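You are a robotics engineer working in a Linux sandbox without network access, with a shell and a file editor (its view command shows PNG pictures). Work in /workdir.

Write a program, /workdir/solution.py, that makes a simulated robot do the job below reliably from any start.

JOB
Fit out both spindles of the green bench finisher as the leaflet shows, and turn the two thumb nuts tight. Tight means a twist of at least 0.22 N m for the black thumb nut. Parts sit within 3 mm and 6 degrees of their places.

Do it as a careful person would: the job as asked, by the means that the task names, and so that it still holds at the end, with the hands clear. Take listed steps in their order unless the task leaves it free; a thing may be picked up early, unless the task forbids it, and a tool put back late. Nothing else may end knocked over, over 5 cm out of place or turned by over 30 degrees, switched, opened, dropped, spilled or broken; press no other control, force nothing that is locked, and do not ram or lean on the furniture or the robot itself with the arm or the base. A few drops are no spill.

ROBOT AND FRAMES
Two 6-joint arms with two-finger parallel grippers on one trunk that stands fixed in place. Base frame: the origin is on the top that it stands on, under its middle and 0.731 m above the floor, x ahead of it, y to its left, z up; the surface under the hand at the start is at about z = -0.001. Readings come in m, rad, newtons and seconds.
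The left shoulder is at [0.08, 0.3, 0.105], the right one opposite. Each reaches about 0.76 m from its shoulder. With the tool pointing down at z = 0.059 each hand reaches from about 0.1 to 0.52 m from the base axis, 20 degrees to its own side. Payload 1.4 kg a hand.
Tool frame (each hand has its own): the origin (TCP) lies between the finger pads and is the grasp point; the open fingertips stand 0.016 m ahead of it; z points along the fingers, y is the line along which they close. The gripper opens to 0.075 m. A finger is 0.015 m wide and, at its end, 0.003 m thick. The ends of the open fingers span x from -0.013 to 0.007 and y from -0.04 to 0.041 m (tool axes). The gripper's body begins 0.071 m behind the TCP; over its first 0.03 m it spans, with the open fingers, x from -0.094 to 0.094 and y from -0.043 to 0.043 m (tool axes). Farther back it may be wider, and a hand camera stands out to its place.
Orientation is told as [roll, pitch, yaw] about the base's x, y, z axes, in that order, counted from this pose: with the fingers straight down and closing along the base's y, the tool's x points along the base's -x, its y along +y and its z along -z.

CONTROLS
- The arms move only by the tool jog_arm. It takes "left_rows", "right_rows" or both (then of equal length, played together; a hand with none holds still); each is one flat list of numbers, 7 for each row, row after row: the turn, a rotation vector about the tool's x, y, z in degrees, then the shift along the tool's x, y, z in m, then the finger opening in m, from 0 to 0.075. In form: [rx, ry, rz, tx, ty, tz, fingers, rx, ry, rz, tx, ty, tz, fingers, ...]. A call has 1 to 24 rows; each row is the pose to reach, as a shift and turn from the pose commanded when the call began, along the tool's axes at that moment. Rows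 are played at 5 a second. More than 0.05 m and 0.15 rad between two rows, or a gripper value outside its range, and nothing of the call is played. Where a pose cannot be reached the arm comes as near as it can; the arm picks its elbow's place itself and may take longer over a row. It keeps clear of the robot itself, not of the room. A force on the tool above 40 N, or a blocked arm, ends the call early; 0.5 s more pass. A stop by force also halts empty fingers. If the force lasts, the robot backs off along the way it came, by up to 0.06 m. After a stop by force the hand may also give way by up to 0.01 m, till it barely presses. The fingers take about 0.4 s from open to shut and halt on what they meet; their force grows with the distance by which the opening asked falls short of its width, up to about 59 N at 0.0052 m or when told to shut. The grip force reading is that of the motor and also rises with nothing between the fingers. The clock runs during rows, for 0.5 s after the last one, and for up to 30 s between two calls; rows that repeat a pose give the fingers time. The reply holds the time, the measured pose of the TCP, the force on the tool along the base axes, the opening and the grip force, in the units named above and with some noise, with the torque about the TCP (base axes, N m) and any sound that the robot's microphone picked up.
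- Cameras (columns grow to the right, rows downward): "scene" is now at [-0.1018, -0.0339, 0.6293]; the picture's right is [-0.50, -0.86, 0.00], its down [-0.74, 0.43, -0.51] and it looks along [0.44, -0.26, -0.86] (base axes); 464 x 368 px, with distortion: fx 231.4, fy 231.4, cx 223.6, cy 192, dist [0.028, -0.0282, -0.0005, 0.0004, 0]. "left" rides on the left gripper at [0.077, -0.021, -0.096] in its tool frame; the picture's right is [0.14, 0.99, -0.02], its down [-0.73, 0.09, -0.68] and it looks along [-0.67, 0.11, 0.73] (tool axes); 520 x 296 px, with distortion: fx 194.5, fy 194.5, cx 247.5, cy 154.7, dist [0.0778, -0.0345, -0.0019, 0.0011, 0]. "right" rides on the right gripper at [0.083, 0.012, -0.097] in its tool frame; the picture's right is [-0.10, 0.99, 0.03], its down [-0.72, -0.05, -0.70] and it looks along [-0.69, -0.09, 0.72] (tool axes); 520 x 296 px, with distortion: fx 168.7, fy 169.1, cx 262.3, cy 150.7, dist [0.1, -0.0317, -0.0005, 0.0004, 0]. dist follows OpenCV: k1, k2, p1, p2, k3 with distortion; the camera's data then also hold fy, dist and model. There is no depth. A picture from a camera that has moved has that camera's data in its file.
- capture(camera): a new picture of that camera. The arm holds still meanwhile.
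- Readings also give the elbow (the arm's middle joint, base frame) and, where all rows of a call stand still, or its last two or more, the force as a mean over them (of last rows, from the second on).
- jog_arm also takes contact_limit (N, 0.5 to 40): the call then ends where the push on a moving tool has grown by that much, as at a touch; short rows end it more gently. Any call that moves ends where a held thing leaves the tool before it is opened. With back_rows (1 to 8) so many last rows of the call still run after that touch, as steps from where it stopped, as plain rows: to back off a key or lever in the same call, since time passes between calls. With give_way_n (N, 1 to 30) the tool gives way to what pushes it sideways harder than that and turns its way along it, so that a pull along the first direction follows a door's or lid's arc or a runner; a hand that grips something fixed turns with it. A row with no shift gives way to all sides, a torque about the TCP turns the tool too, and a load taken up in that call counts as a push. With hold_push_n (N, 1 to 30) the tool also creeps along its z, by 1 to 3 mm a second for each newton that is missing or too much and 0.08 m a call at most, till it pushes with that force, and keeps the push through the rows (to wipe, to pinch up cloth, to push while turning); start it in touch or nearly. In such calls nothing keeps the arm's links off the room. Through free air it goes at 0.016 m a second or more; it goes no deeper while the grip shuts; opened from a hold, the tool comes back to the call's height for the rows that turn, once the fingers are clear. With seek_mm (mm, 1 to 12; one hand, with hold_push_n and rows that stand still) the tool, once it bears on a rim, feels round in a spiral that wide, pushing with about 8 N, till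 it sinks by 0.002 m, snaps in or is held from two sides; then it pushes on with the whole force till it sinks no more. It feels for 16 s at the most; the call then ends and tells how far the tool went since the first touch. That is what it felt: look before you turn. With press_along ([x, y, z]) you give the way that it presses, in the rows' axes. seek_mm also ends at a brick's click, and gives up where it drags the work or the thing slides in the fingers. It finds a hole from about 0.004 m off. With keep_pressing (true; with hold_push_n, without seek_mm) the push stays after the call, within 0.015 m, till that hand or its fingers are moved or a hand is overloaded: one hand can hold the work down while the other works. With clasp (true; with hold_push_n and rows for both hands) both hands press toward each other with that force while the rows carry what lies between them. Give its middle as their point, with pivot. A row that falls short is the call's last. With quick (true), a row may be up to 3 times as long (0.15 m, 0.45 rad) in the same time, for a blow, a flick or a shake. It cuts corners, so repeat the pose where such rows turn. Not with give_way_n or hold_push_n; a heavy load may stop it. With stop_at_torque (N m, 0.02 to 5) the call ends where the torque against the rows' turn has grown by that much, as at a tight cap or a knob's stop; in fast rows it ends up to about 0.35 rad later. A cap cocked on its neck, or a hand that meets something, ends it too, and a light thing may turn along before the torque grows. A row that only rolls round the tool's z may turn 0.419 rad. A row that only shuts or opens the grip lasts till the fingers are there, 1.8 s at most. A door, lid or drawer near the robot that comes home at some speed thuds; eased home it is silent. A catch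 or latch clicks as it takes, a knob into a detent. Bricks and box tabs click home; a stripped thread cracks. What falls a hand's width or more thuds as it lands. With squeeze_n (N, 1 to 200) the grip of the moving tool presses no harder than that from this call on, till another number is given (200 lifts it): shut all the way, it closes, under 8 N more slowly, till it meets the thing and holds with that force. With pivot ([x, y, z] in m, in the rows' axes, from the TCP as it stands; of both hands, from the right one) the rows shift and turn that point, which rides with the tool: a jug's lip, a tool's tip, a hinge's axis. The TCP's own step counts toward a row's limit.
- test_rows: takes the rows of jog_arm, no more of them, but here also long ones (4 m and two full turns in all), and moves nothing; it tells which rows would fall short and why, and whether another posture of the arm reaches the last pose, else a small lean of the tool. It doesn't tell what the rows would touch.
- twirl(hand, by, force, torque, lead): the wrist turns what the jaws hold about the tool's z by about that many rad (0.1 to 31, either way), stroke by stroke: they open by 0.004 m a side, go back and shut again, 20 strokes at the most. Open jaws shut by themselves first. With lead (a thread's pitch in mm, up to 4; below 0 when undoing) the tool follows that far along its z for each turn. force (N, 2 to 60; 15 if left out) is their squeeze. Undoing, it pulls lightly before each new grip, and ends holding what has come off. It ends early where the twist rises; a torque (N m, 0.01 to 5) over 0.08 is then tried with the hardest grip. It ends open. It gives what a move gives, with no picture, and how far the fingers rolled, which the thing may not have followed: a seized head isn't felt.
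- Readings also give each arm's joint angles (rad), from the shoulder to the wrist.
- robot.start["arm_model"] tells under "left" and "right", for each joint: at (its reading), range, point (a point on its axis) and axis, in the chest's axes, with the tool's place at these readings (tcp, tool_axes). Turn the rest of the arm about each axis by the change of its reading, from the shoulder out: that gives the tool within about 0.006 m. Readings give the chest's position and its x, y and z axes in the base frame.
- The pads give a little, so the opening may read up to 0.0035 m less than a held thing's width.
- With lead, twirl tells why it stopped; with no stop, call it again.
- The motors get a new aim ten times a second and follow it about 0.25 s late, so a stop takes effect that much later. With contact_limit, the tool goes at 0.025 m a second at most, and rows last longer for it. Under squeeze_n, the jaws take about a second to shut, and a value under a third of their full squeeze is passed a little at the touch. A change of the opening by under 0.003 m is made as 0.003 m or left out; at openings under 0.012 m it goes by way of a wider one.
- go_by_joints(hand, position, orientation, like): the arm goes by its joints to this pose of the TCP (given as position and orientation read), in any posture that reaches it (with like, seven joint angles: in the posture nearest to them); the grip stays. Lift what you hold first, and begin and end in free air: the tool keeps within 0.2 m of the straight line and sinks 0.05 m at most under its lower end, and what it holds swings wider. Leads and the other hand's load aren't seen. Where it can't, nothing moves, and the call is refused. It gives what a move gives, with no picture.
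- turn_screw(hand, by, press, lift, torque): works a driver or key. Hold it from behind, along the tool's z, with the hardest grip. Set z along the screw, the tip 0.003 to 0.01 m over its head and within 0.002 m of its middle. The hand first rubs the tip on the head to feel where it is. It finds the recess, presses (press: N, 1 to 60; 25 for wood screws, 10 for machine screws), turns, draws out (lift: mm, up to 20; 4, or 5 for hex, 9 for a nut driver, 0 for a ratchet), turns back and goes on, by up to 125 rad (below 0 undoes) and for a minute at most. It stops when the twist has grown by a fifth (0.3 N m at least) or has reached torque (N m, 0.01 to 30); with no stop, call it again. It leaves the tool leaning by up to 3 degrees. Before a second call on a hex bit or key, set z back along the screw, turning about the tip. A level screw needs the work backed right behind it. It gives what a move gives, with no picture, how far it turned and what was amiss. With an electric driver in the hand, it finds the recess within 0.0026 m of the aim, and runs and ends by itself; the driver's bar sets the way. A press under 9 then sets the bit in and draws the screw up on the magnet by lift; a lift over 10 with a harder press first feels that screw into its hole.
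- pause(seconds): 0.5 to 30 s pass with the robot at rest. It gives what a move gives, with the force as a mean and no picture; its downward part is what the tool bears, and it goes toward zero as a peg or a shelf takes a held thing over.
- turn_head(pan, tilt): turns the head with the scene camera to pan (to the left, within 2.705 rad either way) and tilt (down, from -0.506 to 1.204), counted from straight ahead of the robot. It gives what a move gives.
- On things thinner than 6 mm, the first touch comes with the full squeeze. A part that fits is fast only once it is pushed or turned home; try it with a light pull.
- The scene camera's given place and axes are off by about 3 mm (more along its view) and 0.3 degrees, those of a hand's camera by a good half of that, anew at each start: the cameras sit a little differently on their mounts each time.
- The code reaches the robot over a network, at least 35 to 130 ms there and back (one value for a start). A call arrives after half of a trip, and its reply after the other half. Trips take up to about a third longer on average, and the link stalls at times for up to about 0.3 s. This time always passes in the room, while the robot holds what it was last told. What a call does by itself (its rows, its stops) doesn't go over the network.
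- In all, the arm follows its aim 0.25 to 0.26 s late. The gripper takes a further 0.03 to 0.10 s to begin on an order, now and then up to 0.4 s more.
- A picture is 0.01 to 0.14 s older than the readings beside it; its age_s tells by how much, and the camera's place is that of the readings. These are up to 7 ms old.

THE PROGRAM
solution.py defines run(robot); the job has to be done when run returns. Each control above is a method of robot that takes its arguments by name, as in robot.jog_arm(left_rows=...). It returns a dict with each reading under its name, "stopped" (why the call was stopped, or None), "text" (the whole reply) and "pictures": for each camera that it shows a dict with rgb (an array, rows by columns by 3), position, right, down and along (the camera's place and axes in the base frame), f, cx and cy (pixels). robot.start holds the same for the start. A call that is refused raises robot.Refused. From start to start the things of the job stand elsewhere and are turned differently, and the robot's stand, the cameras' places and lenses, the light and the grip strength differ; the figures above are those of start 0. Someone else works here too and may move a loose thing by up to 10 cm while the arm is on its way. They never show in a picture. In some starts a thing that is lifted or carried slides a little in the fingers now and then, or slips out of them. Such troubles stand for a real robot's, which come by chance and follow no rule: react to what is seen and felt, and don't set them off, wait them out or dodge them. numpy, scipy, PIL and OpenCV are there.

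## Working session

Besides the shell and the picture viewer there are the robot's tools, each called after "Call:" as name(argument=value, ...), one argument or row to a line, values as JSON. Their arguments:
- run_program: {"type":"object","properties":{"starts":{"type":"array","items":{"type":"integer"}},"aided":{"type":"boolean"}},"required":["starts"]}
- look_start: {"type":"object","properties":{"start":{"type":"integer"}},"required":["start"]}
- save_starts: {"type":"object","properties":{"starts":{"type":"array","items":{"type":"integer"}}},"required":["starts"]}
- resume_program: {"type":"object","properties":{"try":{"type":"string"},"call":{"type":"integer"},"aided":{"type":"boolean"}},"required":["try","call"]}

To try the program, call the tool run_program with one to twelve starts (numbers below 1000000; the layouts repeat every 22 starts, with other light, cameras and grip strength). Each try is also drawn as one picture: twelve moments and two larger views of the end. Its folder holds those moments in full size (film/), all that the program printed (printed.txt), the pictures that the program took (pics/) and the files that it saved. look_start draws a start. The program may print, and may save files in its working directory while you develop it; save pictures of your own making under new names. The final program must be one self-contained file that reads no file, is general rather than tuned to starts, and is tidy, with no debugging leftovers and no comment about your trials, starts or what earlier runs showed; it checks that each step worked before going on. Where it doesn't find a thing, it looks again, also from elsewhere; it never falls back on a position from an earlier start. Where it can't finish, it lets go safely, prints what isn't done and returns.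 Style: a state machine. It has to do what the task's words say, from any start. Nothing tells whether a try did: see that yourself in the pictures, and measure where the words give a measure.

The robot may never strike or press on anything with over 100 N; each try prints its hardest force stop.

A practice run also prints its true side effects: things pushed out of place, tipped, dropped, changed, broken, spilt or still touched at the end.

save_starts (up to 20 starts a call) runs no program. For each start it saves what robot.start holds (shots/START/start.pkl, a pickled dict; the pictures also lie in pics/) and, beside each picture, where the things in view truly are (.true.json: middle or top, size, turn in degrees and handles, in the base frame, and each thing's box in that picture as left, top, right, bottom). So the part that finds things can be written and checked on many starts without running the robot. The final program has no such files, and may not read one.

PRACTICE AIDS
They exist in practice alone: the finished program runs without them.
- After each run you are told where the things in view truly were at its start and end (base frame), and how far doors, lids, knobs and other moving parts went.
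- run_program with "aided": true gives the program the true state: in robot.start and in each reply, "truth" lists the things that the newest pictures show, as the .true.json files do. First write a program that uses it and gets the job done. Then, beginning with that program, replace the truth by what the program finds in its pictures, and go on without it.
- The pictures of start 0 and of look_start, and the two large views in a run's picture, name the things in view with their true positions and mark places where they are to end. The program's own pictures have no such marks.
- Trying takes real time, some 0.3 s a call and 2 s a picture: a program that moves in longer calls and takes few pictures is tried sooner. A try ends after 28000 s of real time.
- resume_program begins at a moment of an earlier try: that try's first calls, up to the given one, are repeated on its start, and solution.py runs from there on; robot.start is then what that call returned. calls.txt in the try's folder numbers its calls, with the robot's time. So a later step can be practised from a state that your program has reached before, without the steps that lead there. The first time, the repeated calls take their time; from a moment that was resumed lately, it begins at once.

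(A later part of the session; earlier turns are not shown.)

```bash
cd /workdir && cat src/e_job.py
```

```text
# ---------------------------------------------------------------- planning grasps

# `way` points from the part to where the hand comes from; `room` is the least gap to other things on that way.
Grasp = namedtuple("Grasp", "merit room arm part lean turn way opening")
APPROACH = np.array([0.0, 0.012, 0.025, 0.04, 0.055, 0.07])
ALL_LEANS = np.arange(-0.25, 0.91, 0.05)


def pinch(lean):
    """The point between the fingertips, in tool axes, through which a held part's axis runs."""
    return np.multiply.outer(lean, [0.006, 0.0, 0.0]) + [0.0005, 0.0, 0.012]


class Strategist:
    """Decides which part to take, how to hold it, and where to leave it on the way."""

    def __init__(self, bench, arms, planner):
        self.bench, self.arms, self.planner = bench, arms, planner
        self.fitter = arms["right"]

    def grasp_path(self, grasp, top, distances):
        """Joint angles at these distances along the grasp's way from a part whose top lies at `top`."""
        point = top - UP * (grasp.part.kind.wall * self.bench.scale - 0.0055)
        return grasp.arm.reach(pinch(grasp.lean), point + np.multiply.outer(distances, grasp.way), grasp.turn)

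    def plan_grasp(self, arm, part, leans, obstacles=None, roll=0.0):
        """The best grasp of a part with one of these leans, with the wrist rolled near to `roll` if there is a choice."""
        obstacles = obstacles or self.planner.obstacles(arm, [part])
        heading, lean, slant = lattice(np.arange(0, 2 * np.pi, 0.07), leans, [0, 1]).reshape(-1, 3).T
        turn, top = attitude(heading, lean), self.bench.top(part)
        way = np.where(slant[:, None], -turn[..., 2], UP)
        opening = min(WIDE, 2 * part.kind.grip * self.bench.scale + 0.013)
        q = self.grasp_path(Grasp(0, 0, arm, part, lean, turn, way, opening), top, APPROACH)
        cost = 0.0004 * (np.abs(q[0, :, 4]) + np.abs(q[0, :, 5] - roll)) + 0.006 * np.maximum(lean - 0.5, 0)
        good = np.flatnonzero(((arm.chain.slack(q) > 0.05) & (q[..., 2] > 0.2)).all(axis=0) & (lean > slant - 0.7))
        if not len(good):
            return Grasp(-1.0, -1.0, arm, part, *[None] * 4)
        room = self.planner.clearance(arm, q[0, good], obstacles, opening)
        good = good[np.argsort(cost[good] - np.minimum(room, 0.02))[:60]]
        room = self.planner.clearance(arm, q[:, good].reshape(-1, 6), obstacles, opening).reshape(len(q), -1)
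        least = room.min(axis=0)
        merit = np.minimum(least, 0.008) + 0.2 * np.minimum(least, 0.02) + 0.05 * room.mean(axis=0) - cost[good]
        best = good[merit.argmax()]
        return Grasp(merit.max(), least[merit.argmax()], arm, part, lean[best], turn[best], way[best], opening)

    def plan_shift(self, part, depth=2):
        """The grasp with which to move a part to a better place, or first another part that is in its way."""
        grasp = self.plan_grasp(self.fitter, part, ALL_LEANS)
        if grasp.room < 0.005 or grasp.lean > 0.72:
            grasp = max(grasp, self.plan_grasp(self.arms["left"], part, ALL_LEANS), key=lambda g: g.merit)
        if grasp.room > 0.005 or not depth:
            return grasp
        arm, bench, planner = grasp.arm, self.bench, self.planner
        free = self.plan_grasp(arm, part, ALL_LEANS, planner.obstacles(arm, bench.parts))
        if free.room < grasp.room + 0.001:
            return grasp
        path = self.grasp_path(free, bench.top(part), APPROACH)
        blocker = min((other for other in bench.loose() if other is not part), key=lambda other: planner.clearance(
            arm, path, bench.shape(other.kind, bench.top(other)), free.opening).min())
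        return max(grasp, self.plan_shift(blocker, depth - 1), key=lambda g: g.merit)

    def plan_fetch(self, parts, side):
        """The grasp that takes one of these like parts straight to a spindle, or else a shift that prepares for it."""
        lean, roll = self.carrying_pose(parts[0].kind, side)
        grasp = max((self.plan_grasp(self.fitter, part, [lean], roll=roll) for part in parts), key=lambda g: g.merit)
        return grasp if grasp.room > 0.005 else max(map(self.plan_shift, parts), key=lambda g: g.merit)

    def hemmed_in(self):
        """The parts behind the finisher that are harder to get at once the spindles are full."""
        bench, arm, found = self.bench, self.fitter, []
        now = self.planner.obstacles(arm, bench.parts)
        later = now + [post for side in (0, 1) for post in bench.stack(side, [k for k, s in STEPS if s == side])]
        for part in bench.loose():
            if part.pose[0] > bench.finisher.pose[0]:
                room = self.plan_grasp(arm, part, ALL_LEANS[::2], later).room
                if room < 0.006 and self.plan_grasp(arm, part, ALL_LEANS[::2], now).room > room + 0.001:
                    found.append(part)
        return found

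    def free_spot(self, arm, kind, lean):
        """The grasp with which this arm can leave its load where the fitting arm can take it for a spindle."""
        bench = self.bench
        places = lattice(np.arange(0.12, 0.46, 0.015), np.arange(-0.62, 0.16, 0.015), [bench.table]).reshape(-1, 3)
        room = np.min([obstacle.distance(places) for obstacle in self.planner.obstacles(self.fitter)], axis=0) - kind.radius
        room = np.minimum(room, bench.rack.distance(places) - 0.09)
        merit = np.minimum(room, 0.05) - 0.02 * norm(places - arm.pose()[0], axis=1)
        merit -= 0.3 * np.maximum(np.abs(norm((places - self.fitter.chain.base)[:, :2], axis=1) - 0.3) - 0.1, 0)
        carrying = min(self.carrying_pose(kind, side)[0] for side in {side for wanted, side in STEPS if wanted == kind})
        for place in places[[k for k in np.argsort(-merit) if room[k] > 0.012]]:
            part = Part(place)
            part.votes[kind] = 2.0
            grasp = self.plan_grasp(arm, part, [lean])
            if grasp.room > 0.006 and self.plan_grasp(self.fitter, part, [carrying]).room > 0.011:
                return grasp
        raise Trouble(f"no free place for the {kind.name}")

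    def work_heights(self, kind, side):
        """The highest, middle and lowest height of the fingertips over the spindle's tip while they put a part on."""
        bench = self.bench
        below = (kind.height - kind.wall) * bench.scale + 0.0055
        return np.linspace(HOVER + below, max(bench.seat(side)[2] - bench.spindle(side)[2] + below, -0.12), 3)

    def spindle_turn(self, kind, side, lean):
        """The tool's best axes for putting a part on a spindle, their margin, and the wrist's roll."""
        arm, planner = self.fitter, self.planner
        turns = attitude(np.arange(0, 2 * np.pi, 0.05), lean)
        q = arm.reach(pinch(lean), self.bench.spindle(side) + UP * self.work_heights(kind, side)[:, None, None], turns)
        slack = arm.chain.slack(q).min(axis=0)
        good = slack >= min(slack.max(), 0.03)
        room = planner.clearance(arm, np.nan_to_num(q[:, good].reshape(-1, 6)), planner.obstacles(arm, but_side=side), WIDE)
        margin = np.minimum(8 * room.reshape(3, -1).min(axis=0), slack[good])
        return turns[good][margin.argmax()], margin.max(), q[0, good][margin.argmax(), 5]

    def carrying_pose(self, kind, side):
        """The least backward lean at which the wrist can lift a part over a spindle, and the wrist's roll there."""
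        for lean in np.arange(-0.38, -0.66, -0.03):
            _, margin, roll = self.spindle_turn(kind, side, lean)
            if margin > 0.06:
                break
        return lean, roll


# ---------------------------------------------------------------- the job

# Views for the survey, in the terms of Chain.posture, with the azimuth counted from the finisher's.
TOURS = {"right": ((-0.5, 0.22, 0.25, -2.5, -0.65), (0.2, 0.21, 0.24, -2.5, -0.65), (0.9, 0.25, 0.25, -2.4, -0.6),
                   (0.65, 0.42, 0.25, -2.2, -0.6), (0.15, 0.41, 0.265, -2.2, -0.65), (-0.25, 0.41, 0.265, -2.2, -0.65),
                   (0.0, 0.2, 0.22, 0.0, 0.35), (0.7, 0.3, 0.15, 1.2, 0.1), (0.6, 0.42, 0.25, 2.2, -0.6),
                   (-0.1, 0.4, 0.265, 2.2, -0.65), (-0.55, 0.41, 0.25, 2.2, -0.6), (-0.7, 0.24, 0.2, 2.3, -0.5)),
         "left": ((-0.1, 0.3, 0.25, 2.3, -0.6), (0.2, 0.4, 0.25, 2.2, -0.6), (0.1, 0.36, 0.17, 0.0, 0.2),
                  (-0.1, 0.36, 0.25, -2.3, -0.6), (0.35, 0.42, 0.25, -2.2, -0.6))}

SEARCHED = lattice(np.arange(0.02, 0.69, 0.025), np.arange(-0.74, 0.3, 0.025), [0.01]).reshape(-1, 3)

HOVER = 0.014
NUT_LEAN, NUT_PITCH = 0.55, 0.002
TIGHT = 0.45  # N m beyond the joints' friction: twice what is asked, as the reading is rough


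class Job:
    """The state machine: each state is a method that returns the next state, or None at the end."""

    def __init__(self, robot):
        self.robot = robot
        self.arms = {hand: Arm(robot, hand) for hand in ("right", "left")}
        self.arm = self.arms["right"]
        self.bench = Bench({"scene": Mast(), **{hand: arm.rig for hand, arm in self.arms.items()}})
        self.planner = Planner(self.bench, self.arms)
        self.strategist = Strategist(self.bench, self.arms, self.planner)
        self.grasp = self.turn = self.tip = self.slack_nut = None
        self.to_shift, self.way_out, self.entries = [], [], []
        self.suspicion = np.ones(len(SEARCHED))
        self.nut_height = 0.012
        self.searches = self.troubles = self.picks = 0

    def run(self):
        state = self.prepare
        while state:
            try:
                state = state()
            except (Trouble, self.robot.Refused) as trouble:
                state = self.react(state, trouble)

    @property
    def steps_left(self):
        return STEPS[sum(map(len, self.bench.stacks)):]

    # -------- looking round

    def look(self, camera):
        view = View(camera, self.robot.capture(camera=camera)["pictures"][camera])
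        view.state = self.bench.rigs[camera].state(view, self.arm.sense)
        self.bench.place(view)
        for arm in self.arms.values():
            position, turn = arm.pose()
            for cloud in gripper_clouds(arm.width):
                view.cover(position + cloud @ turn.T)
            if camera == "scene":
                joints = arm.chain.skeleton(arm.q)[0]
                for ends in zip(joints, joints[1:]):
                    view.cover(np.linspace(*ends, 8)[:, None] + 0.035 * lattice(*[[-1, 1]] * 3).reshape(-1, 3))
        return view

    def prepare(self):
        """Draws both hands back, clear of all that may stand on the table, and finds the finisher."""
        bench = self.bench
        for arm in self.arms.values():
            arm.lift(0.25)
            arm.follow(np.linspace(arm.q, arm.rest, 10))
        for pan in (-0.45, -0.1, -0.8):
            self.robot.turn_head(pan=pan, tilt=0.95)
            bench.views.append(self.look("scene"))
            if bench.find_finisher():
                break
        else:
            raise Trouble("the finisher is not in sight")
        behind_arm = self.arm.chain.base[1] + 0.06 - bench.finisher.pose[1]
        if behind_arm > 0:
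            for azimuth, height, lean in ((-1.3, 0.26, 0.5), (-1.45, 0.12, 0.0)):
                self.arm.follow(np.linspace(self.arm.q, self.arm.chain.posture([azimuth, 0.17, height, 0, lean, 0]), 10))
                bench.views.append(self.look("scene"))
            bench.find_finisher()
        for view in bench.views:
            bench.absorb(view)
        bench.find_surroundings()
        return self.survey

    def survey(self):
        """Looks at the bench from all round, which also tells the errors of the arm's readings."""
        arm, bench, planner = self.arm, self.bench, self.planner
        for azimuth, distance, *rest in TOURS[arm.hand]:
            options = arm.chain.posture([[0.8 * arm.azimuth(bench.finisher.pose) + azimuth + 0.06 * k,
                                          distance - 0.008 * k, *rest, 0] for k in range(7)])
            good = (planner.clearance(arm, options, planner.obstacles(arm)) > 0.027) & (arm.chain.slack(options) > 0.03)
            if good.any():
                planner.travel(arm, options[good.argmax()])
                bench.absorb(self.look(arm.hand), doubt=0.07)
        if arm is self.strategist.fitter:
            bench.find_finisher()
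            bench.find_surroundings()
            bench.review()
            bench.find_surroundings()
            self.to_shift = self.strategist.hemmed_in()
        arm.surveyed = True
        return self.choose

    def lose(self, place):
        """Lets the search for a missing part begin round the place where it was last."""
        self.suspicion = 0.01 + np.exp(-(norm((SEARCHED - place)[:, :2], axis=1) / 0.11) ** 2)

    def search(self):
        """Looks from where the most is seen of the places at which a missing part may lie."""
        self.searches += 1
        if self.searches > 16:
            return self.give_up(f"no {self.steps_left[0][0].name} is to be found")
        self.change_arm(self.strategist.fitter)
        arm, bench, planner = self.arm, self.bench, self.planner
        places = lattice(np.arange(-1.4, 1.5, 0.15), [0.2, 0.28, 0.36, 0.42, 0.48]).reshape(-1, 2)
        options = arm.chain.posture([[*place, height, way * heading, lean, 0] for place in places for way in (-1, 1)
                                     for height, heading, lean in ((0.26, 2.2, -0.65), (0.16, 2.2, -0.4), (0.14, 1.4, -0.1))])
        options = options[arm.chain.slack(options) > 0.04]
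        options = options[planner.clearance(arm, options, planner.obstacles(arm), WIDE) > 0.02]
        arm.grip(WIDE)
        view, sights = self.look(arm.hand), []
        for q in options:
            view.position, view.axes = arm.rig.camera(np.array([q, 0 * q]), arm.rig.errors)
            rays = unit(view.position - SEARCHED)
            lines = SEARCHED + rays * np.arange(0, 0.2, 0.015)[:, None, None]
            hidden = np.min([box.distance(lines) for box in (bench.body(), bench.leaflet, bench.rack)], axis=(0, 1)) < 0.008
            sights.append(view.shows(SEARCHED[:, None] + 0.025 * spokes(4)).all(axis=1) * ~hidden * rays[:, 2] ** 3)
        best = np.argmax(sights @ self.suspicion)
        self.suspicion *= 1 - 0.95 * sights[best] ** 0.5
        planner.travel(arm, options[best])
        bench.absorb(self.look(arm.hand))
        bench.absorb(self.look("scene"))
        return self.choose

    def choose(self):
        if self.slack_nut is not None:
            return self.run_nut_down
        if not self.steps_left:
            return self.finish
        kind, side = self.steps_left[0]
        self.to_shift = [part for part in self.to_shift if part in self.bench.loose()]
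        parts = self.bench.loose(kind)[:sum(wanted == kind for wanted, _ in self.steps_left)]
        if not parts:
            return self.search
        self.grasp = self.strategist.plan_shift(self.to_shift[0]) if self.to_shift else self.strategist.plan_fetch(parts, side)
        DEBUG("plan", self.grasp.part.kind.name, self.grasp.part.pose[:2] * 1e3, self.grasp.arm.hand, self.grasp.lean, self.grasp.room * 1e3)
< truncated 17 characters >rasp.room < -0.01:
            self.grasp.part.present = False
            self.lose(self.bench.top(self.grasp.part))
            raise Trouble(f"the {self.grasp.part.kind.name} is out of reach")
        self.change_arm(self.grasp.arm)
        return self.pick if self.arm.surveyed else self.survey

    def change_arm(self, arm):
        if arm is not self.arm:
            self.planner.travel(self.arm, self.arm.rest)
            self.arm = arm

    # -------- picking up and setting down

    def spot(self, part):
        """Takes a picture and tells where the part's top lies as seen from here."""
        bench, view = self.bench, self.look(self.arm.hand)
        if unit(view.position - bench.top(part))[2] > 0.65:
            misses = part.misses
            bench.absorb(view)
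            if part.misses > misses:
                part.present = False
                self.lose(bench.top(part))
                raise Trouble(f"the {part.kind.name} is not where it was")
        bench.mask(view)
        top = bench.top(part)
        seen, score = find_close(view, top, part.kind, bench.scale, 0.01, [0.0])
        ray = unit(seen - view.position)
        DEBUG("  spot", score, (seen - top) * 1e3)
        return seen + ray * ((top - seen) @ ray) if score > 0.35 else top

    def holds(self):
        kind = self.arm.load.kind
        return -0.004 < 2 * kind.grip * self.bench.scale - self.arm.width < (0.012 if kind in SOFT else 0.0055)

    def check_grip(self):
        if not self.holds():
            raise Trouble(f"the {self.arm.load.kind.name} is not in the fingers")

    def let_go(self):
        self.arm.grip(2 * self.arm.load.kind.grip * self.bench.scale + 0.013)
        self.arm.load = None

    def back_out(self):
        """Takes the hand out of a tight place by the way that was planned for it."""
        arm, way_out, self.way_out = self.arm, self.way_out, []
        rest = [q for q in way_out if arm.rig.pose(q)[0][2] > arm.pose()[0][2]]
        if rest:
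            arm.follow(rest)

    def pick(self):
        grasp, arm, part, kind = self.grasp, self.arm, self.grasp.part, self.grasp.part.kind

        def at(distances):
            return self.strategist.grasp_path(grasp, top, distances)

        self.picks += 1
        if self.picks > 60:
            return self.give_up("the parts keep getting away")
        top = self.bench.top(part)
        self.planner.travel(arm, at(APPROACH[-1]), min(WIDE, grasp.opening + 2 * max(grasp.room, 0)))
        top = self.spot(part)
        room = self.planner.clearance(arm, at(APPROACH), self.planner.obstacles(arm, [part]), grasp.opening).min()
        if part.kind != kind or room < min(grasp.room, 0.005) - 0.007:
            return self.choose
        self.way_out, near = at(APPROACH), kind.wall + 0.01
        arm.follow(at(np.linspace(APPROACH[-1], near, 5)), grasp.opening)
        arm.settle(at(near))
        arm.follow(at(np.linspace(near, 0.0, 5)))
        arm.settle(at(0.0), 0.0015)
        arm.grip(0.0, squeeze_n=16 if kind in SOFT else 35)
        position, turn = arm.pose()
        arm.load = Load(kind, (top - position) @ turn * [1, 0, 1], unit(UP @ turn * [1, 0, 1]))
        DEBUG("  grip", arm.width * 1e3, 2 * kind.grip * self.bench.scale * 1e3, (position - arm.rig.pose(at(0.0))[0]) * 1e3)
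        part.present = False
        self.check_grip()
        self.back_out()
        self.check_grip()
        self.searches = 0
        return self.carry if grasp.lean < ALL_LEANS[0] else self.set_down

    def set_down(self):
        arm = self.arm
        grasp = self.strategist.free_spot(arm, arm.load.kind, arm.load.lean)

        def at(distances):
            return arm.reach(arm.load.top, self.bench.top(grasp.part) + np.multiply.outer(distances, grasp.way), grasp.turn)

        self.planner.travel(arm, at(APPROACH[-1]))
        self.check_grip()
        self.way_out = at(APPROACH)
        arm.follow(at([0.055, 0.04, 0.028, 0.018, 0.01, 0.005, 0.001]))
        arm.settle(at(0.001))
        self.check_grip()
        self.let_go()
        self.bench.parts.append(grasp.part)
        self.back_out()
        return self.choose

    # -------- putting a part on its spindle

    def inspect_load(self):
        """Measures where the held part lies in the hand, which holds it level."""
        arm = self.arm
        view, (position, turn) = self.look(arm.hand), arm.pose()
        view.free[:] = 1
        top, score = find_close(view, arm.place_of(arm.load.top), arm.load.kind, self.bench.scale, 0.01,
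                                np.arange(-0.01, 0.0061, 0.002))
        DEBUG("  load", score, arm.load.top * 1e3, (top - position) @ turn * 1e3, overlay(self, view, top, [(top, arm.load.kind.face * self.bench.scale)], arm.load.kind.name, 45, 2))
        if score > 0.3:
            arm.load = arm.load._replace(top=(top - position) @ turn)

    def mouth(self):
        """The lower end of the held part's hole, in tool axes."""
        load = self.arm.load
        return load.top - load.axis * load.kind.height * self.bench.scale

    def over_tip(self, heights):
        return self.arm.reach(self.mouth(), self.tip + np.multiply.outer(heights, UP), self.turn)

    def depth(self):
        return self.tip[2] - self.arm.place_of(self.mouth())[2]

    def lower(self, depth, pace):
        """Lowers the held part along the spindle; tells whether it followed."""
        self.arm.follow(self.over_tip(-np.r_[self.depth():depth:pace, depth]))
        self.check_grip()
        return self.depth() > depth - 0.007

    def carry(self):
        arm, (kind, side) = self.arm, self.steps_left[0]
        self.turn, _, roll = self.strategist.spindle_turn(kind, side, arm.load.lean)
        self.tip = self.bench.spindle(side)
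        offsets = [arm.place_of(mouth, q) - self.tip for at, q, mouth in self.entries if at == side and q[5] * roll > 0]
        self.tip = self.tip + np.sum(offsets, axis=0) * np.array([1, 1, 0]) / (len(offsets) + 0.3)
        self.planner.travel(arm, self.over_tip(HOVER))
        self.check_grip()
        return self.thread

    def thread(self):
        """Dips the part onto the spindle's tip, each time where the hole most likely is, until it goes on."""
        arm, (kind, side) = self.arm, self.steps_left[0]
        places = self.tip + lattice(*[np.arange(-0.009, 0.0091, 0.0002)] * 2, [0.0])
        odds = (1 + (norm(places - self.tip, axis=2) / 0.0025) ** 2) ** -2.5
        touches = []
        for attempt in range(45):
            if attempt % 5 == 0:
                self.inspect_load()
            target = places.reshape(-1, 3)[ndimage.gaussian_filter(odds, 3).argmax()].copy()
            if touches:
                target[2] = np.median(touches[-5:])
            else:
                # A nut goes on only a little, so it first feels the tip's height beside its hole.
                self.tip = target = target + self.turn[:, 1] * (0.0045 if kind == NUT else 0.0)
                arm.settle(self.over_tip(0.007))
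            arm.take_aim(self.mouth(), target)
            posture = arm.landing(self.mouth(), target[2])
            self.tip = np.array([*arm.place_of(self.mouth(), posture)[:2], self.tip[2]])
            self.way_out = self.over_tip(np.r_[-0.16:HOVER:0.015, HOVER])
            arm.dip(self.mouth(), target[2] - 0.007)
            self.check_grip()
            sunk = target[2] - arm.place_of(self.mouth())[2] > 0.0035
            DEBUG("   try", *((p - self.bench.spindle(side)) * 1e3 for p in (target, self.tip, arm.place_of(self.mouth()))), (arm.aim - arm.q)[1] * 1e3, TRUE(self, kind))
            if kind == NUT and not touches:
                arm.dip(self.mouth(), arm.place_of(self.mouth())[2] - 0.006)
            elif sunk and (kind == NUT or self.lower(0.019, 0.003)):
                self.entries.append((side, posture, self.mouth()))
                return self.slide_down
            touches.append(arm.place_of(self.mouth())[2])
            odds *= 1 - 0.85 * np.exp(-(norm(places - self.tip, axis=2) / 0.0011) ** 4)
            arm.dip(self.mouth(), touches[-1] + 0.005)
        raise Trouble(f"the {kind.name} does not go onto its spindle")

    def slide_down(self):
        kind, side = self.steps_left[0]
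        deepest = self.depth() + 0.004 if kind == NUT else np.ptp(self.strategist.work_heights(kind, side)) - HOVER
        for attempt in range(12):
            depth = min(deepest, self.depth() + 0.03)
            if not self.lower(depth, 0.005 if depth < 0.05 else 0.01):
                DEBUG("   stuck", depth * 1e3, self.depth() * 1e3, TRUE(self, kind))
                self.arm.wiggle()
            elif depth == deepest:
                break
        else:
            raise Trouble(f"the {kind.name} jams on its spindle")
        self.let_go()
        self.count_as_fitted()
        self.back_out()
        DEBUG("   on", keep('on', self.look(self.arm.hand), side, list(self.bench.stacks[side]), self.tip, self.bench.seat(side), self.bench.scale))
        return self.choose

    def count_as_fitted(self):
        kind, side = self.steps_left[0]
        self.bench.stacks[side].append(kind)
        if kind == NUT:
            self.slack_nut, self.nut_height = side, 0.012

    # -------- turning a nut tight

    def at_nut(self, headings, heights=0.0):
        """Joint angles with the fingertips round the slack nut's knob, the hand turned about the spindle."""
        arm, bench = self.arm, self.bench
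        knob = bench.seat(self.slack_nut) + UP * (self.nut_height - NUT.height * bench.scale)
        return arm.reach(pinch(NUT_LEAN), knob + np.multiply.outer(heights, UP), attitude(arm.azimuth(knob) + headings, NUT_LEAN))

    def widest_stroke(self):
        """The headings, in the order of a tightening stroke, through which the hand can turn about the nut."""
        arm, planner, headings = self.arm, self.planner, np.linspace(1.2, -1.2, 19)
        q = self.at_nut(headings)
        room = planner.clearance(arm, np.nan_to_num(q), planner.obstacles(arm, but_side=self.slack_nut), 0.05)
        runs, count = ndimage.label((arm.chain.slack(q) > 0.07) & (room > 0.008))
        if not count:
            raise Trouble("no room to turn the thumb nut")
        return headings[runs == 1 + np.bincount(runs)[1:].argmax()]

    def grip_nut(self, squeeze):
        """Shuts the fingers on the nut's knob; if they meet the wider flange under it, the next grip is set higher."""
        self.arm.grip(0.0, squeeze_n=squeeze)
        excess = self.arm.width - 2 * NUT.grip * self.bench.scale
        if abs(excess) > 0.0055:
            raise Trouble("the thumb nut is not between the fingers")
        if excess > 0.001:
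            self.nut_height = min(self.nut_height + 0.002, 0.018)

    def run_nut_down(self):
        """Turns the nut stroke by stroke, in a grip that slips long before the thread could strip, till it is seated."""
        arm, stroke = self.arm, self.widest_stroke()
        opening, middle = 2 * NUT.grip * self.bench.scale + 0.014, np.median(stroke)
        self.planner.travel(arm, self.at_nut(middle, 0.04), opening)
        self.way_out = self.at_nut(middle, [0.01, 0.025, 0.04])
        arm.follow([*self.at_nut(middle, [0.03, 0.02, 0.01]), *self.at_nut(stroke[stroke >= middle][::-1])])
        twists = []
        for _ in range(int(75 / np.ptp(stroke))):
            arm.settle(self.at_nut(stroke[0]), 0.003)
            self.grip_nut(18)
            arm.follow(self.at_nut(stroke, (stroke - stroke[0]) * NUT_PITCH / (2 * np.pi)))
            twists.append(arm.twist)
            DEBUG("   stroke", arm.twist * 100, arm.width * 1e3, TRUE(self, NUT))
            arm.grip(opening)
            if twists[-1] > min(np.median(twists) + 0.13, 0.35):
                arm.follow(self.at_nut(stroke[stroke < middle + 0.55][::-1]))
                return self.tighten
            arm.follow(self.at_nut(stroke[::-1]))
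        raise Trouble("the thumb nut does not come to its seat")

    def tighten(self):
        """Turns the seated nut on in small steps, in a hard grip, until the twist is well above what is asked."""
        arm, stroke = self.arm, self.widest_stroke()
        opening, heading = arm.opening, min(np.median(stroke) + 0.5, stroke[0])
        idle = []
        for heading in heading - np.array([0.15, 0.2, 0.25]):
            arm.follow(self.at_nut(np.array([heading + 0.025, heading])))
            idle.append(arm.twist)
        self.grip_nut(50)
        lead, tight = arm.aim - self.at_nut(heading), 0
        for heading in np.arange(heading - 0.035, max(heading - 0.9, stroke[-1]), -0.035):
            arm.command([self.at_nut(heading) + lead] * 2)
            tight = tight + 1 if arm.twist - np.mean(idle) > TIGHT else 0
            DEBUG("   tighten", arm.twist * 100, np.mean(idle) * 100, TRUE(self, NUT))
            if tight == 2:
                break
        arm.play([self.at_nut(heading + 0.04) + lead])
        arm.grip(opening)
        self.way_out = self.at_nut(heading, [0.01, 0.025, 0.04])
        if tight == 2:
            self.slack_nut = None
        self.back_out()
        return self.choose

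    # -------- the end, and what goes wrong

    def finish(self):
        self.planner.travel(self.arm, self.arm.rest, WIDE)
        print("Both spindles are fitted out and both thumb nuts are tight.")

    def react(self, state, trouble):
        print(f"Trouble in {state.__name__}: {trouble}")
        self.troubles += 1
        if state == self.leave:
            return None
        if self.troubles > 20 or not self.bench.rack:
            return self.give_up(trouble)
        if state == self.slide_down and self.arm.load and not self.holds():
            self.arm.load = None
            self.count_as_fitted()
        return self.recover

    def recover(self):
        """Frees the hand, and lets the search begin where a part has left it."""
        arm = self.arm
        if not arm.aim_known:
            arm.renew_aim()
        if arm.load:
            arm.grip(arm.opening)
            if not self.holds():
                self.lose(arm.pose()[0])
                self.let_go()
        elif arm.opening == 0:
            arm.grip(0.05)
        self.back_out()
        return self.set_down if arm.load else self.choose if arm.surveyed else self.survey

    def give_up(self, reason):
        undone = [f"the {kind.name} on the {SIDES[side]} spindle" for kind, side in self.steps_left]
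        if self.slack_nut is not None:
            undone.insert(0, f"tightening the {SIDES[self.slack_nut]} thumb nut")
        print(f"Stopped, as {reason}. Not done: {', '.join(undone) or 'drawing the hand back'}.")
        return self.leave

    def leave(self):
        """Lays down what the hand holds and draws it back."""
        if self.bench.rack:
            if self.recover() == self.set_down:
                self.set_down()
            self.planner.travel(self.arm, self.arm.rest)


def run(robot):
    Job(robot).run()
```

```bash
cd /workdir && cat src/d_arm.py
```

```text
# ---------------------------------------------------------------- moving an arm

WIDE = 0.075
AMPLE = 0.03
SHOULDER = 1
LEVERS = np.array([0.45, 0.45, 0.4, 0.33, 0.33, 0.3])


class Load(namedtuple("Load", "kind top axis")):
    """A part in the fingers, with the middle of its top face and its upward axis in tool axes."""

    @property
    def lean(self):
        return np.arctan2(-self.axis[0], -self.axis[2])


class Trouble(Exception):
    """A step did not work as planned."""


class Arm:
    """Drives one soft arm by its joint angles, making up for the joints' friction."""

    FRICTION = np.array([0.006, 0.021, 0.018, 0.024, 0.018, 0.017])

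    def __init__(self, robot, hand):
        self.robot, self.hand = robot, hand
        self.rig = Rig(robot.start, hand)
        self.chain = self.rig.chain
        self.q = self.aim = self.chain.inverse(*read_pose(robot.start, hand))
        self.opening, self.width = WIDE, robot.start[hand + "_width"]
        self.sense = np.zeros(6)
        self.rest = self.chain.posture([0.3 if hand == "left" else -0.1, 0.19, 0.26, 0, 0.5, 0])
        self.load = None
        self.twist = 0.0
        self.aim_known, self.surveyed = True, False

    def pose(self):
        return self.rig.pose(self.q, self.sense)

    def place_of(self, point, q=None):
        position, turn = self.rig.pose(self.q if q is None else q, self.sense)
        return position + turn @ point

    def reach(self, point, place, turn):
        """The angles that bring a point in tool axes to a place, with these tool axes."""
        return self.rig.angles(place - apply(turn, point), turn)

    def azimuth(self, place):
        return np.arctan2(place[1] - self.chain.base[1], place[0] - self.chain.base[0])

    def play(self, aims, opening=None, **options):
        """Commands these joint angles one after the other; returns why the robot stopped, if it did."""
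        if np.isnan(aims).any():
            raise Trouble(f"the {self.hand} arm is too short")
        self.opening = self.opening if opening is None else float(np.clip(opening, 0, WIDE))
        aims = np.vstack([self.aim, np.clip(aims, self.chain.low + 0.004, self.chain.high - 0.004)])
        position, turn = self.chain.forward(aims)
        pieces = np.maximum(norm(np.diff(position, axis=0), axis=1) / 0.046,
                            norm(rotvec(turn[1:] @ turn[:-1].transpose(0, 2, 1)), axis=1) / 0.14).astype(int) + 2
        aims = np.vstack([np.linspace(a, b, count)[1:] for a, b, count in zip(aims, aims[1:], pieces)])
        for first in range(0, len(aims), 24):
            rows = aims[first:first + 24]
            (origin, axes), (position, turn) = self.chain.forward(self.aim), self.chain.forward(rows)
            numbers = np.column_stack([np.degrees(rotvec(axes.T @ turn)), (position - origin) @ axes,
                                       np.full(len(rows), self.opening)])
            reply = self.robot.jog_arm(**{self.hand + "_rows": numbers.ravel().tolist()}, **options)
            q = self.chain.inverse(*read_pose(reply, self.hand))
            far = np.ptp(np.vstack([self.aim, rows]), axis=0) > 4 * self.FRICTION
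            self.sense = np.clip(np.where(far, rows[-1] - q, self.sense * 0.003 + q - self.q) / 0.003, -1, 1)
            self.q, self.width = q, reply[self.hand + "_width"]
            self.twist = reply[self.hand + "_wrist_torque"][2]
            self.aim = q if reply["stopped"] else rows[-1]
            if reply["stopped"]:
                self.aim_known = False
                return reply["stopped"]
        return None

    def renew_aim(self):
        """After a stop the commanded pose is only roughly known: commands the present one anew."""
        position, turn = self.chain.forward(self.q)
        reply = self.robot.go_by_joints(hand=self.hand, position=position.tolist(),
                                        orientation=Rotation.from_matrix(turn @ DOWN).as_euler("xyz").tolist())
        self.aim, self.aim_known = self.q, not reply["stopped"]
        self.q = self.chain.inverse(*read_pose(reply, self.hand))

    def leading(self, path):
        """The commands that drag the joints along a path against their friction."""
        aims, aim, expected = [], self.aim, self.q
        for q in path:
            moving = np.abs(q - expected) > 0.002
            aim = np.where(moving, q + np.sign(q - expected) * self.FRICTION, aim)
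            expected = np.where(moving, q, expected)
            aims.append(aim)
        return aims

    def command(self, aims, opening=None):
        stopped = self.play(aims, opening)
        if stopped:
            raise Trouble(f"the {self.hand} arm was {stopped}")

    def follow(self, path, opening=None):
        self.command(self.leading([*path, path[-1]]), opening)

    def lift(self, height):
        """Raises the hand straight up from wherever it is, leaning it outward as far as its wrist needs."""
        position, turn = self.chain.forward(self.q)
        path = [self.q]
        while position[2] < height:
            position = position + UP * 0.01
            q = self.chain.inverse(position, turn)
            while q[3] > self.chain.high[3] - 0.04:
                tip = rot(2, q[0]) @ rot(1, -0.01) @ rot(2, -q[0])
                pivot = np.array([*position[:2], max(0.19, position[2])])
                position, turn = pivot + tip @ (position - pivot), tip @ turn
                q = self.chain.inverse(position, turn)
            path.append(q)
        self.follow(path)

    def nudge(self, change, least):
        """Moves the joints a little; a joint that sticks is pulled harder at each try."""
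        way = np.sign(change)
        pull = np.clip((self.aim - self.q) * way, 0.8 * self.FRICTION, 3 * self.FRICTION)
        self.command([np.where(np.abs(change) > least, self.q + way * pull + change, self.aim)] * 2)

    def settle(self, goal, within=0.002):
        """Corrects the joints in free air until the tool is where the angles `goal` put it."""
        for _ in range(5):
            if norm(self.chain.forward(goal)[0] - self.chain.forward(self.q)[0]) < within and np.abs(goal - self.q).max() < 0.02:
                break
            self.nudge(0.8 * (goal - self.q), [0.002, 0.004, 0.004, 0.006, 0.006, 0.01])

    def rates(self, point):
        """How fast a point in tool axes moves with each joint."""
        return (self.place_of(point, self.q + 1e-4 * np.eye(6)) - self.place_of(point)) / 1e-4

    def landing(self, point, level):
        """The angles at which a point in tool axes meets a nearby level when the shoulder alone moves."""
        return self.q + np.eye(6)[SHOULDER] * (level - self.place_of(point)[2]) / self.rates(point)[SHOULDER, 2]

    def dip(self, point, level):
        """Brings a point in tool axes to a nearby level by the shoulder alone, while friction holds the other joints."""
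        rows = int(abs(level - self.place_of(point)[2]) / 0.003) + 2
        self.follow(np.linspace(self.q, self.landing(point, level), rows)[1:])

    def take_aim(self, point, target, within=0.0005):
        """Swings the wrist until a point in tool axes will land on `target`."""
        for _ in range(6):
            if norm(self.place_of(point, self.landing(point, target[2])) - target) < within:
                break
            change = np.zeros(6)
            change[3:5] = np.linalg.solve(self.rates(point)[[3, 4, SHOULDER]].T, target - self.place_of(point))[:2]
            self.nudge(np.clip(0.7 * change, -0.04, 0.04), 2.5 * within)

    def wiggle(self):
        """Rocks the wrist, to free a load that binds."""
        self.command([*(self.aim + np.pad(0.05 * spokes(8), ((0, 0), (3, 0)))), self.aim])

    def grip(self, opening, **options):
        return self.play([self.aim] * 3, opening, **options)


class Planner:
    """Keeps an arm, and what it holds, clear of everything on the bench."""

    def __init__(self, bench, arms):
        self.bench, self.arms = bench, arms
        self.random = np.random.default_rng(0)

    def obstacles(self, arm, but_parts=(), but_side=None):
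        """All that one arm has to keep clear of while the other one rests."""
        bench = self.bench
        found = [bench.body(), bench.leaflet, bench.rack, bench.clutter, *bench.bounds(),
                 Post(UP * 0.12, 0.058), Post(UP * 0.75, 0.035)]
        for other in self.arms.values():
            found.append(Box(other.chain.base * [1, 1, 0], np.eye(3), np.array([0.043, 0.112, 0.018])))
            if other is not arm:
                found += [Post(point + UP * 0.06, 0.08) for point in other.chain.skeleton(other.rest)[0]]
        for side in {0, 1} - {but_side}:
            found += bench.stack(side) + [Post(bench.spindle(side), 0.008)]
        for part in bench.loose():
            if part not in but_parts:
                found += bench.shape(part.kind, bench.top(part))
        return found

    def hand_spheres(self, arm, opening, load):
        """Spheres (x, y, z, radius) in tool axes that cover the gripper, its camera and its load."""
        lens = arm.rig.eye - 0.012 * arm.rig.eye_axes[:, 2]
        points = gripper_clouds(opening)
        if load:
            rim = unit(np.cross(load.axis, spokes(16))) * self.bench.scale
            points += [load.top + rim * load.kind.radius - load.axis * load.kind.height * self.bench.scale * share
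                       for share in (0.4, 1.0)]
        return np.vstack([np.pad(np.vstack(points), ((0, 0), (0, 1))), [[*lens, 0.021]],
                          np.linspace([-0.01, 0, -0.12, 0.009], [lens[0], lens[1], -0.12, 0.009], 7),
                          np.linspace([-0.08, -0.02, -0.1, 0.016], [-0.08, 0.02, -0.1, 0.016], 3),
                          np.linspace([-0.044, 0, -0.11, 0.034], [-0.044, 0, -0.18, 0.034], 4)])

    @staticmethod
    def link_spheres(arm, q):
        """Middles of spheres of radius 0.04 along the upper arm, the forearm and the wrist's motor."""
        points, _ = arm.chain.skeleton(q)
        outward = (rot(2, q[..., 0]) @ rot(1, q[..., 1:4].sum(axis=-1)))[..., 0] * -0.07
        points[..., 4, :] = points[..., 3, :] + outward
        share = np.linspace(0.2, 1, 5)[:, None]
        return (points[..., :-1, None, :] * (1 - share) + points[..., 1:, None, :] * share).reshape(q.shape[:-1] + (20, 3))

    def clearance(self, arm, q, obstacles, opening=None, load=None):
        """For each row of joint angles, the least gap to the obstacles, counted up to AMPLE."""
        spheres = self.hand_spheres(arm, arm.width if opening is None else opening, load)
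        position, turn = arm.rig.pose(q)
        hand = position[:, None] + spheres[:, :3] @ turn.transpose(0, 2, 1)
        links = self.link_spheres(arm, q)
        own = np.minimum(Post(arm.chain.base + UP * 0.04, 0.052).distance(hand[:, ::-5]),
                         norm(hand[:, ::-5, None] - links[:, None, :5], axis=-1).min(axis=-1) - 0.04)
        points = np.concatenate([hand, links[:, 2:]], axis=1)
        radii = np.pad(spheres[:, 3], (0, 18), constant_values=0.04)
        may_touch = np.pad(np.clip(spheres[:, 2] + 0.02, 0, 0.02), (0, 18))
        gaps = np.minimum(points[..., 2] - self.bench.table + may_touch - radii, AMPLE)
        low = points[..., 2] - radii < self.bench.table + 0.045 + AMPLE
        low_points, low_radii = points[low], np.broadcast_to(radii, low.shape)[low]
        for obstacle in obstacles:
            near = obstacle.distance(points[:, ::-3]).min(axis=1) < AMPLE + 0.08
            if isinstance(obstacle, Post) and obstacle.top[2] < self.bench.table + 0.045 and near.any():
                gaps[low] = np.minimum(gaps[low], obstacle.distance(low_points) - low_radii)
            else:
                gaps[near] = np.minimum(gaps[near], obstacle.distance(points[near]) - radii)
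        return np.minimum(gaps.min(axis=1), (own - spheres[::-5, 3]).min(axis=1))

    def level_ways(self, arm, goal):
        """Ways within the joints' ranges on which a load stays level, the shortest and lowest first."""
        first, last, count = arm.chain.polar(arm.q), arm.chain.polar(goal), 1500
        shares = np.sort(np.clip(self.random.uniform(-0.5, 1.5, (count, 3, 3)), 0, 1), axis=1)[..., [0, 0, 1, 2, 0, 0]]
        detours = self.random.normal([0, -0.01, 0.04, 0, 0, 0], [0.25, 0.06, 0.04, 0.2, 0, 0], (count, 3, 6))
        vias = shares * (last - first) + detours * np.linspace(0, 1, count)[:, None, None]
        corners = first + np.concatenate([0 * vias[:, :1], vias, 0 * vias[:, :1] + last - first], axis=1)
        polar = np.linspace(corners[:, :-1], corners[:, 1:], 8, axis=2).reshape(count, -1, 6)
        ways = arm.chain.posture(polar)
        slack = arm.chain.slack(ways)
        good = slack.min(axis=1) >= min(0.02, slack[0, 0], slack[0, -1]) - 0.005
        cost = np.sum(norm(np.diff(ways[good], axis=1) * LEVERS, axis=2) * (0.15 + polar[good, 1:, 2]), axis=1)
        return ways[good][np.argsort(cost)[:400]]

    def any_ways(self, arm, goal):
        """Ways by the joints, with ever wider detours."""
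        shares = np.sort(np.clip(self.random.uniform(-0.4, 1.4, (200, 2, 1)), 0.03, 0.97), axis=1)
        detours = self.random.normal([0, -0.5, -0.1, 0.1, 0, 0], [0.15, 0.3, 0.3, 0.3, 0.2, 0.3], (200, 2, 6))
        vias = arm.q + shares * (goal - arm.q) + detours * np.minimum(np.arange(200) / 30, 1)[:, None, None]
        vias = np.clip(vias, arm.chain.low + 0.03, arm.chain.high - 0.03)
        return [np.vstack([arm.q, pair, goal]) for pair in vias if pair[:, 1].min() > -0.75]

    def route(self, arm, goal, opening):
        """Joint angles, row by row, that lead freely to `goal`, slower where there is little room."""
        obstacles = self.obstacles(arm)
        ends = self.clearance(arm, np.array([arm.q, goal]), obstacles, opening, arm.load) - 0.003
        for ways, margin in itertools.product([self.level_ways, self.any_ways][not arm.load:], (0.022, 0.012)):
            for corners in ways(arm, goal):
                lengths = np.cumsum(norm(np.diff(corners, axis=0, prepend=corners[:1]) * LEVERS, axis=1) + 1e-6)
                along = np.linspace(0, lengths[-1], int(lengths[-1] / 0.015) + 3)
                path = resample(corners, lengths, along)
                wanted = np.minimum(margin, np.minimum(ends[0] + 0.08 * along, ends[1] + 0.08 * along[::-1]))
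                if (self.clearance(arm, path[::5], obstacles, opening, arm.load) >= wanted[::5]).all():
                    room = self.clearance(arm, path, obstacles, opening, arm.load)
                    if (room >= wanted).all():
                        pace = np.clip(2 * ndimage.minimum_filter1d(room, 5), 0.012, 0.032 if arm.load else 0.045)
                        rows = np.cumsum(np.diff(along, prepend=0) / pace)
                        return resample(path, rows, np.linspace(0, rows[-1], int(rows[-1]) + 2)[1:])
        raise Trouble("no free way for the arm")

    def travel(self, arm, goal, opening=None):
        arm.follow(self.route(arm, goal, opening), opening)
```

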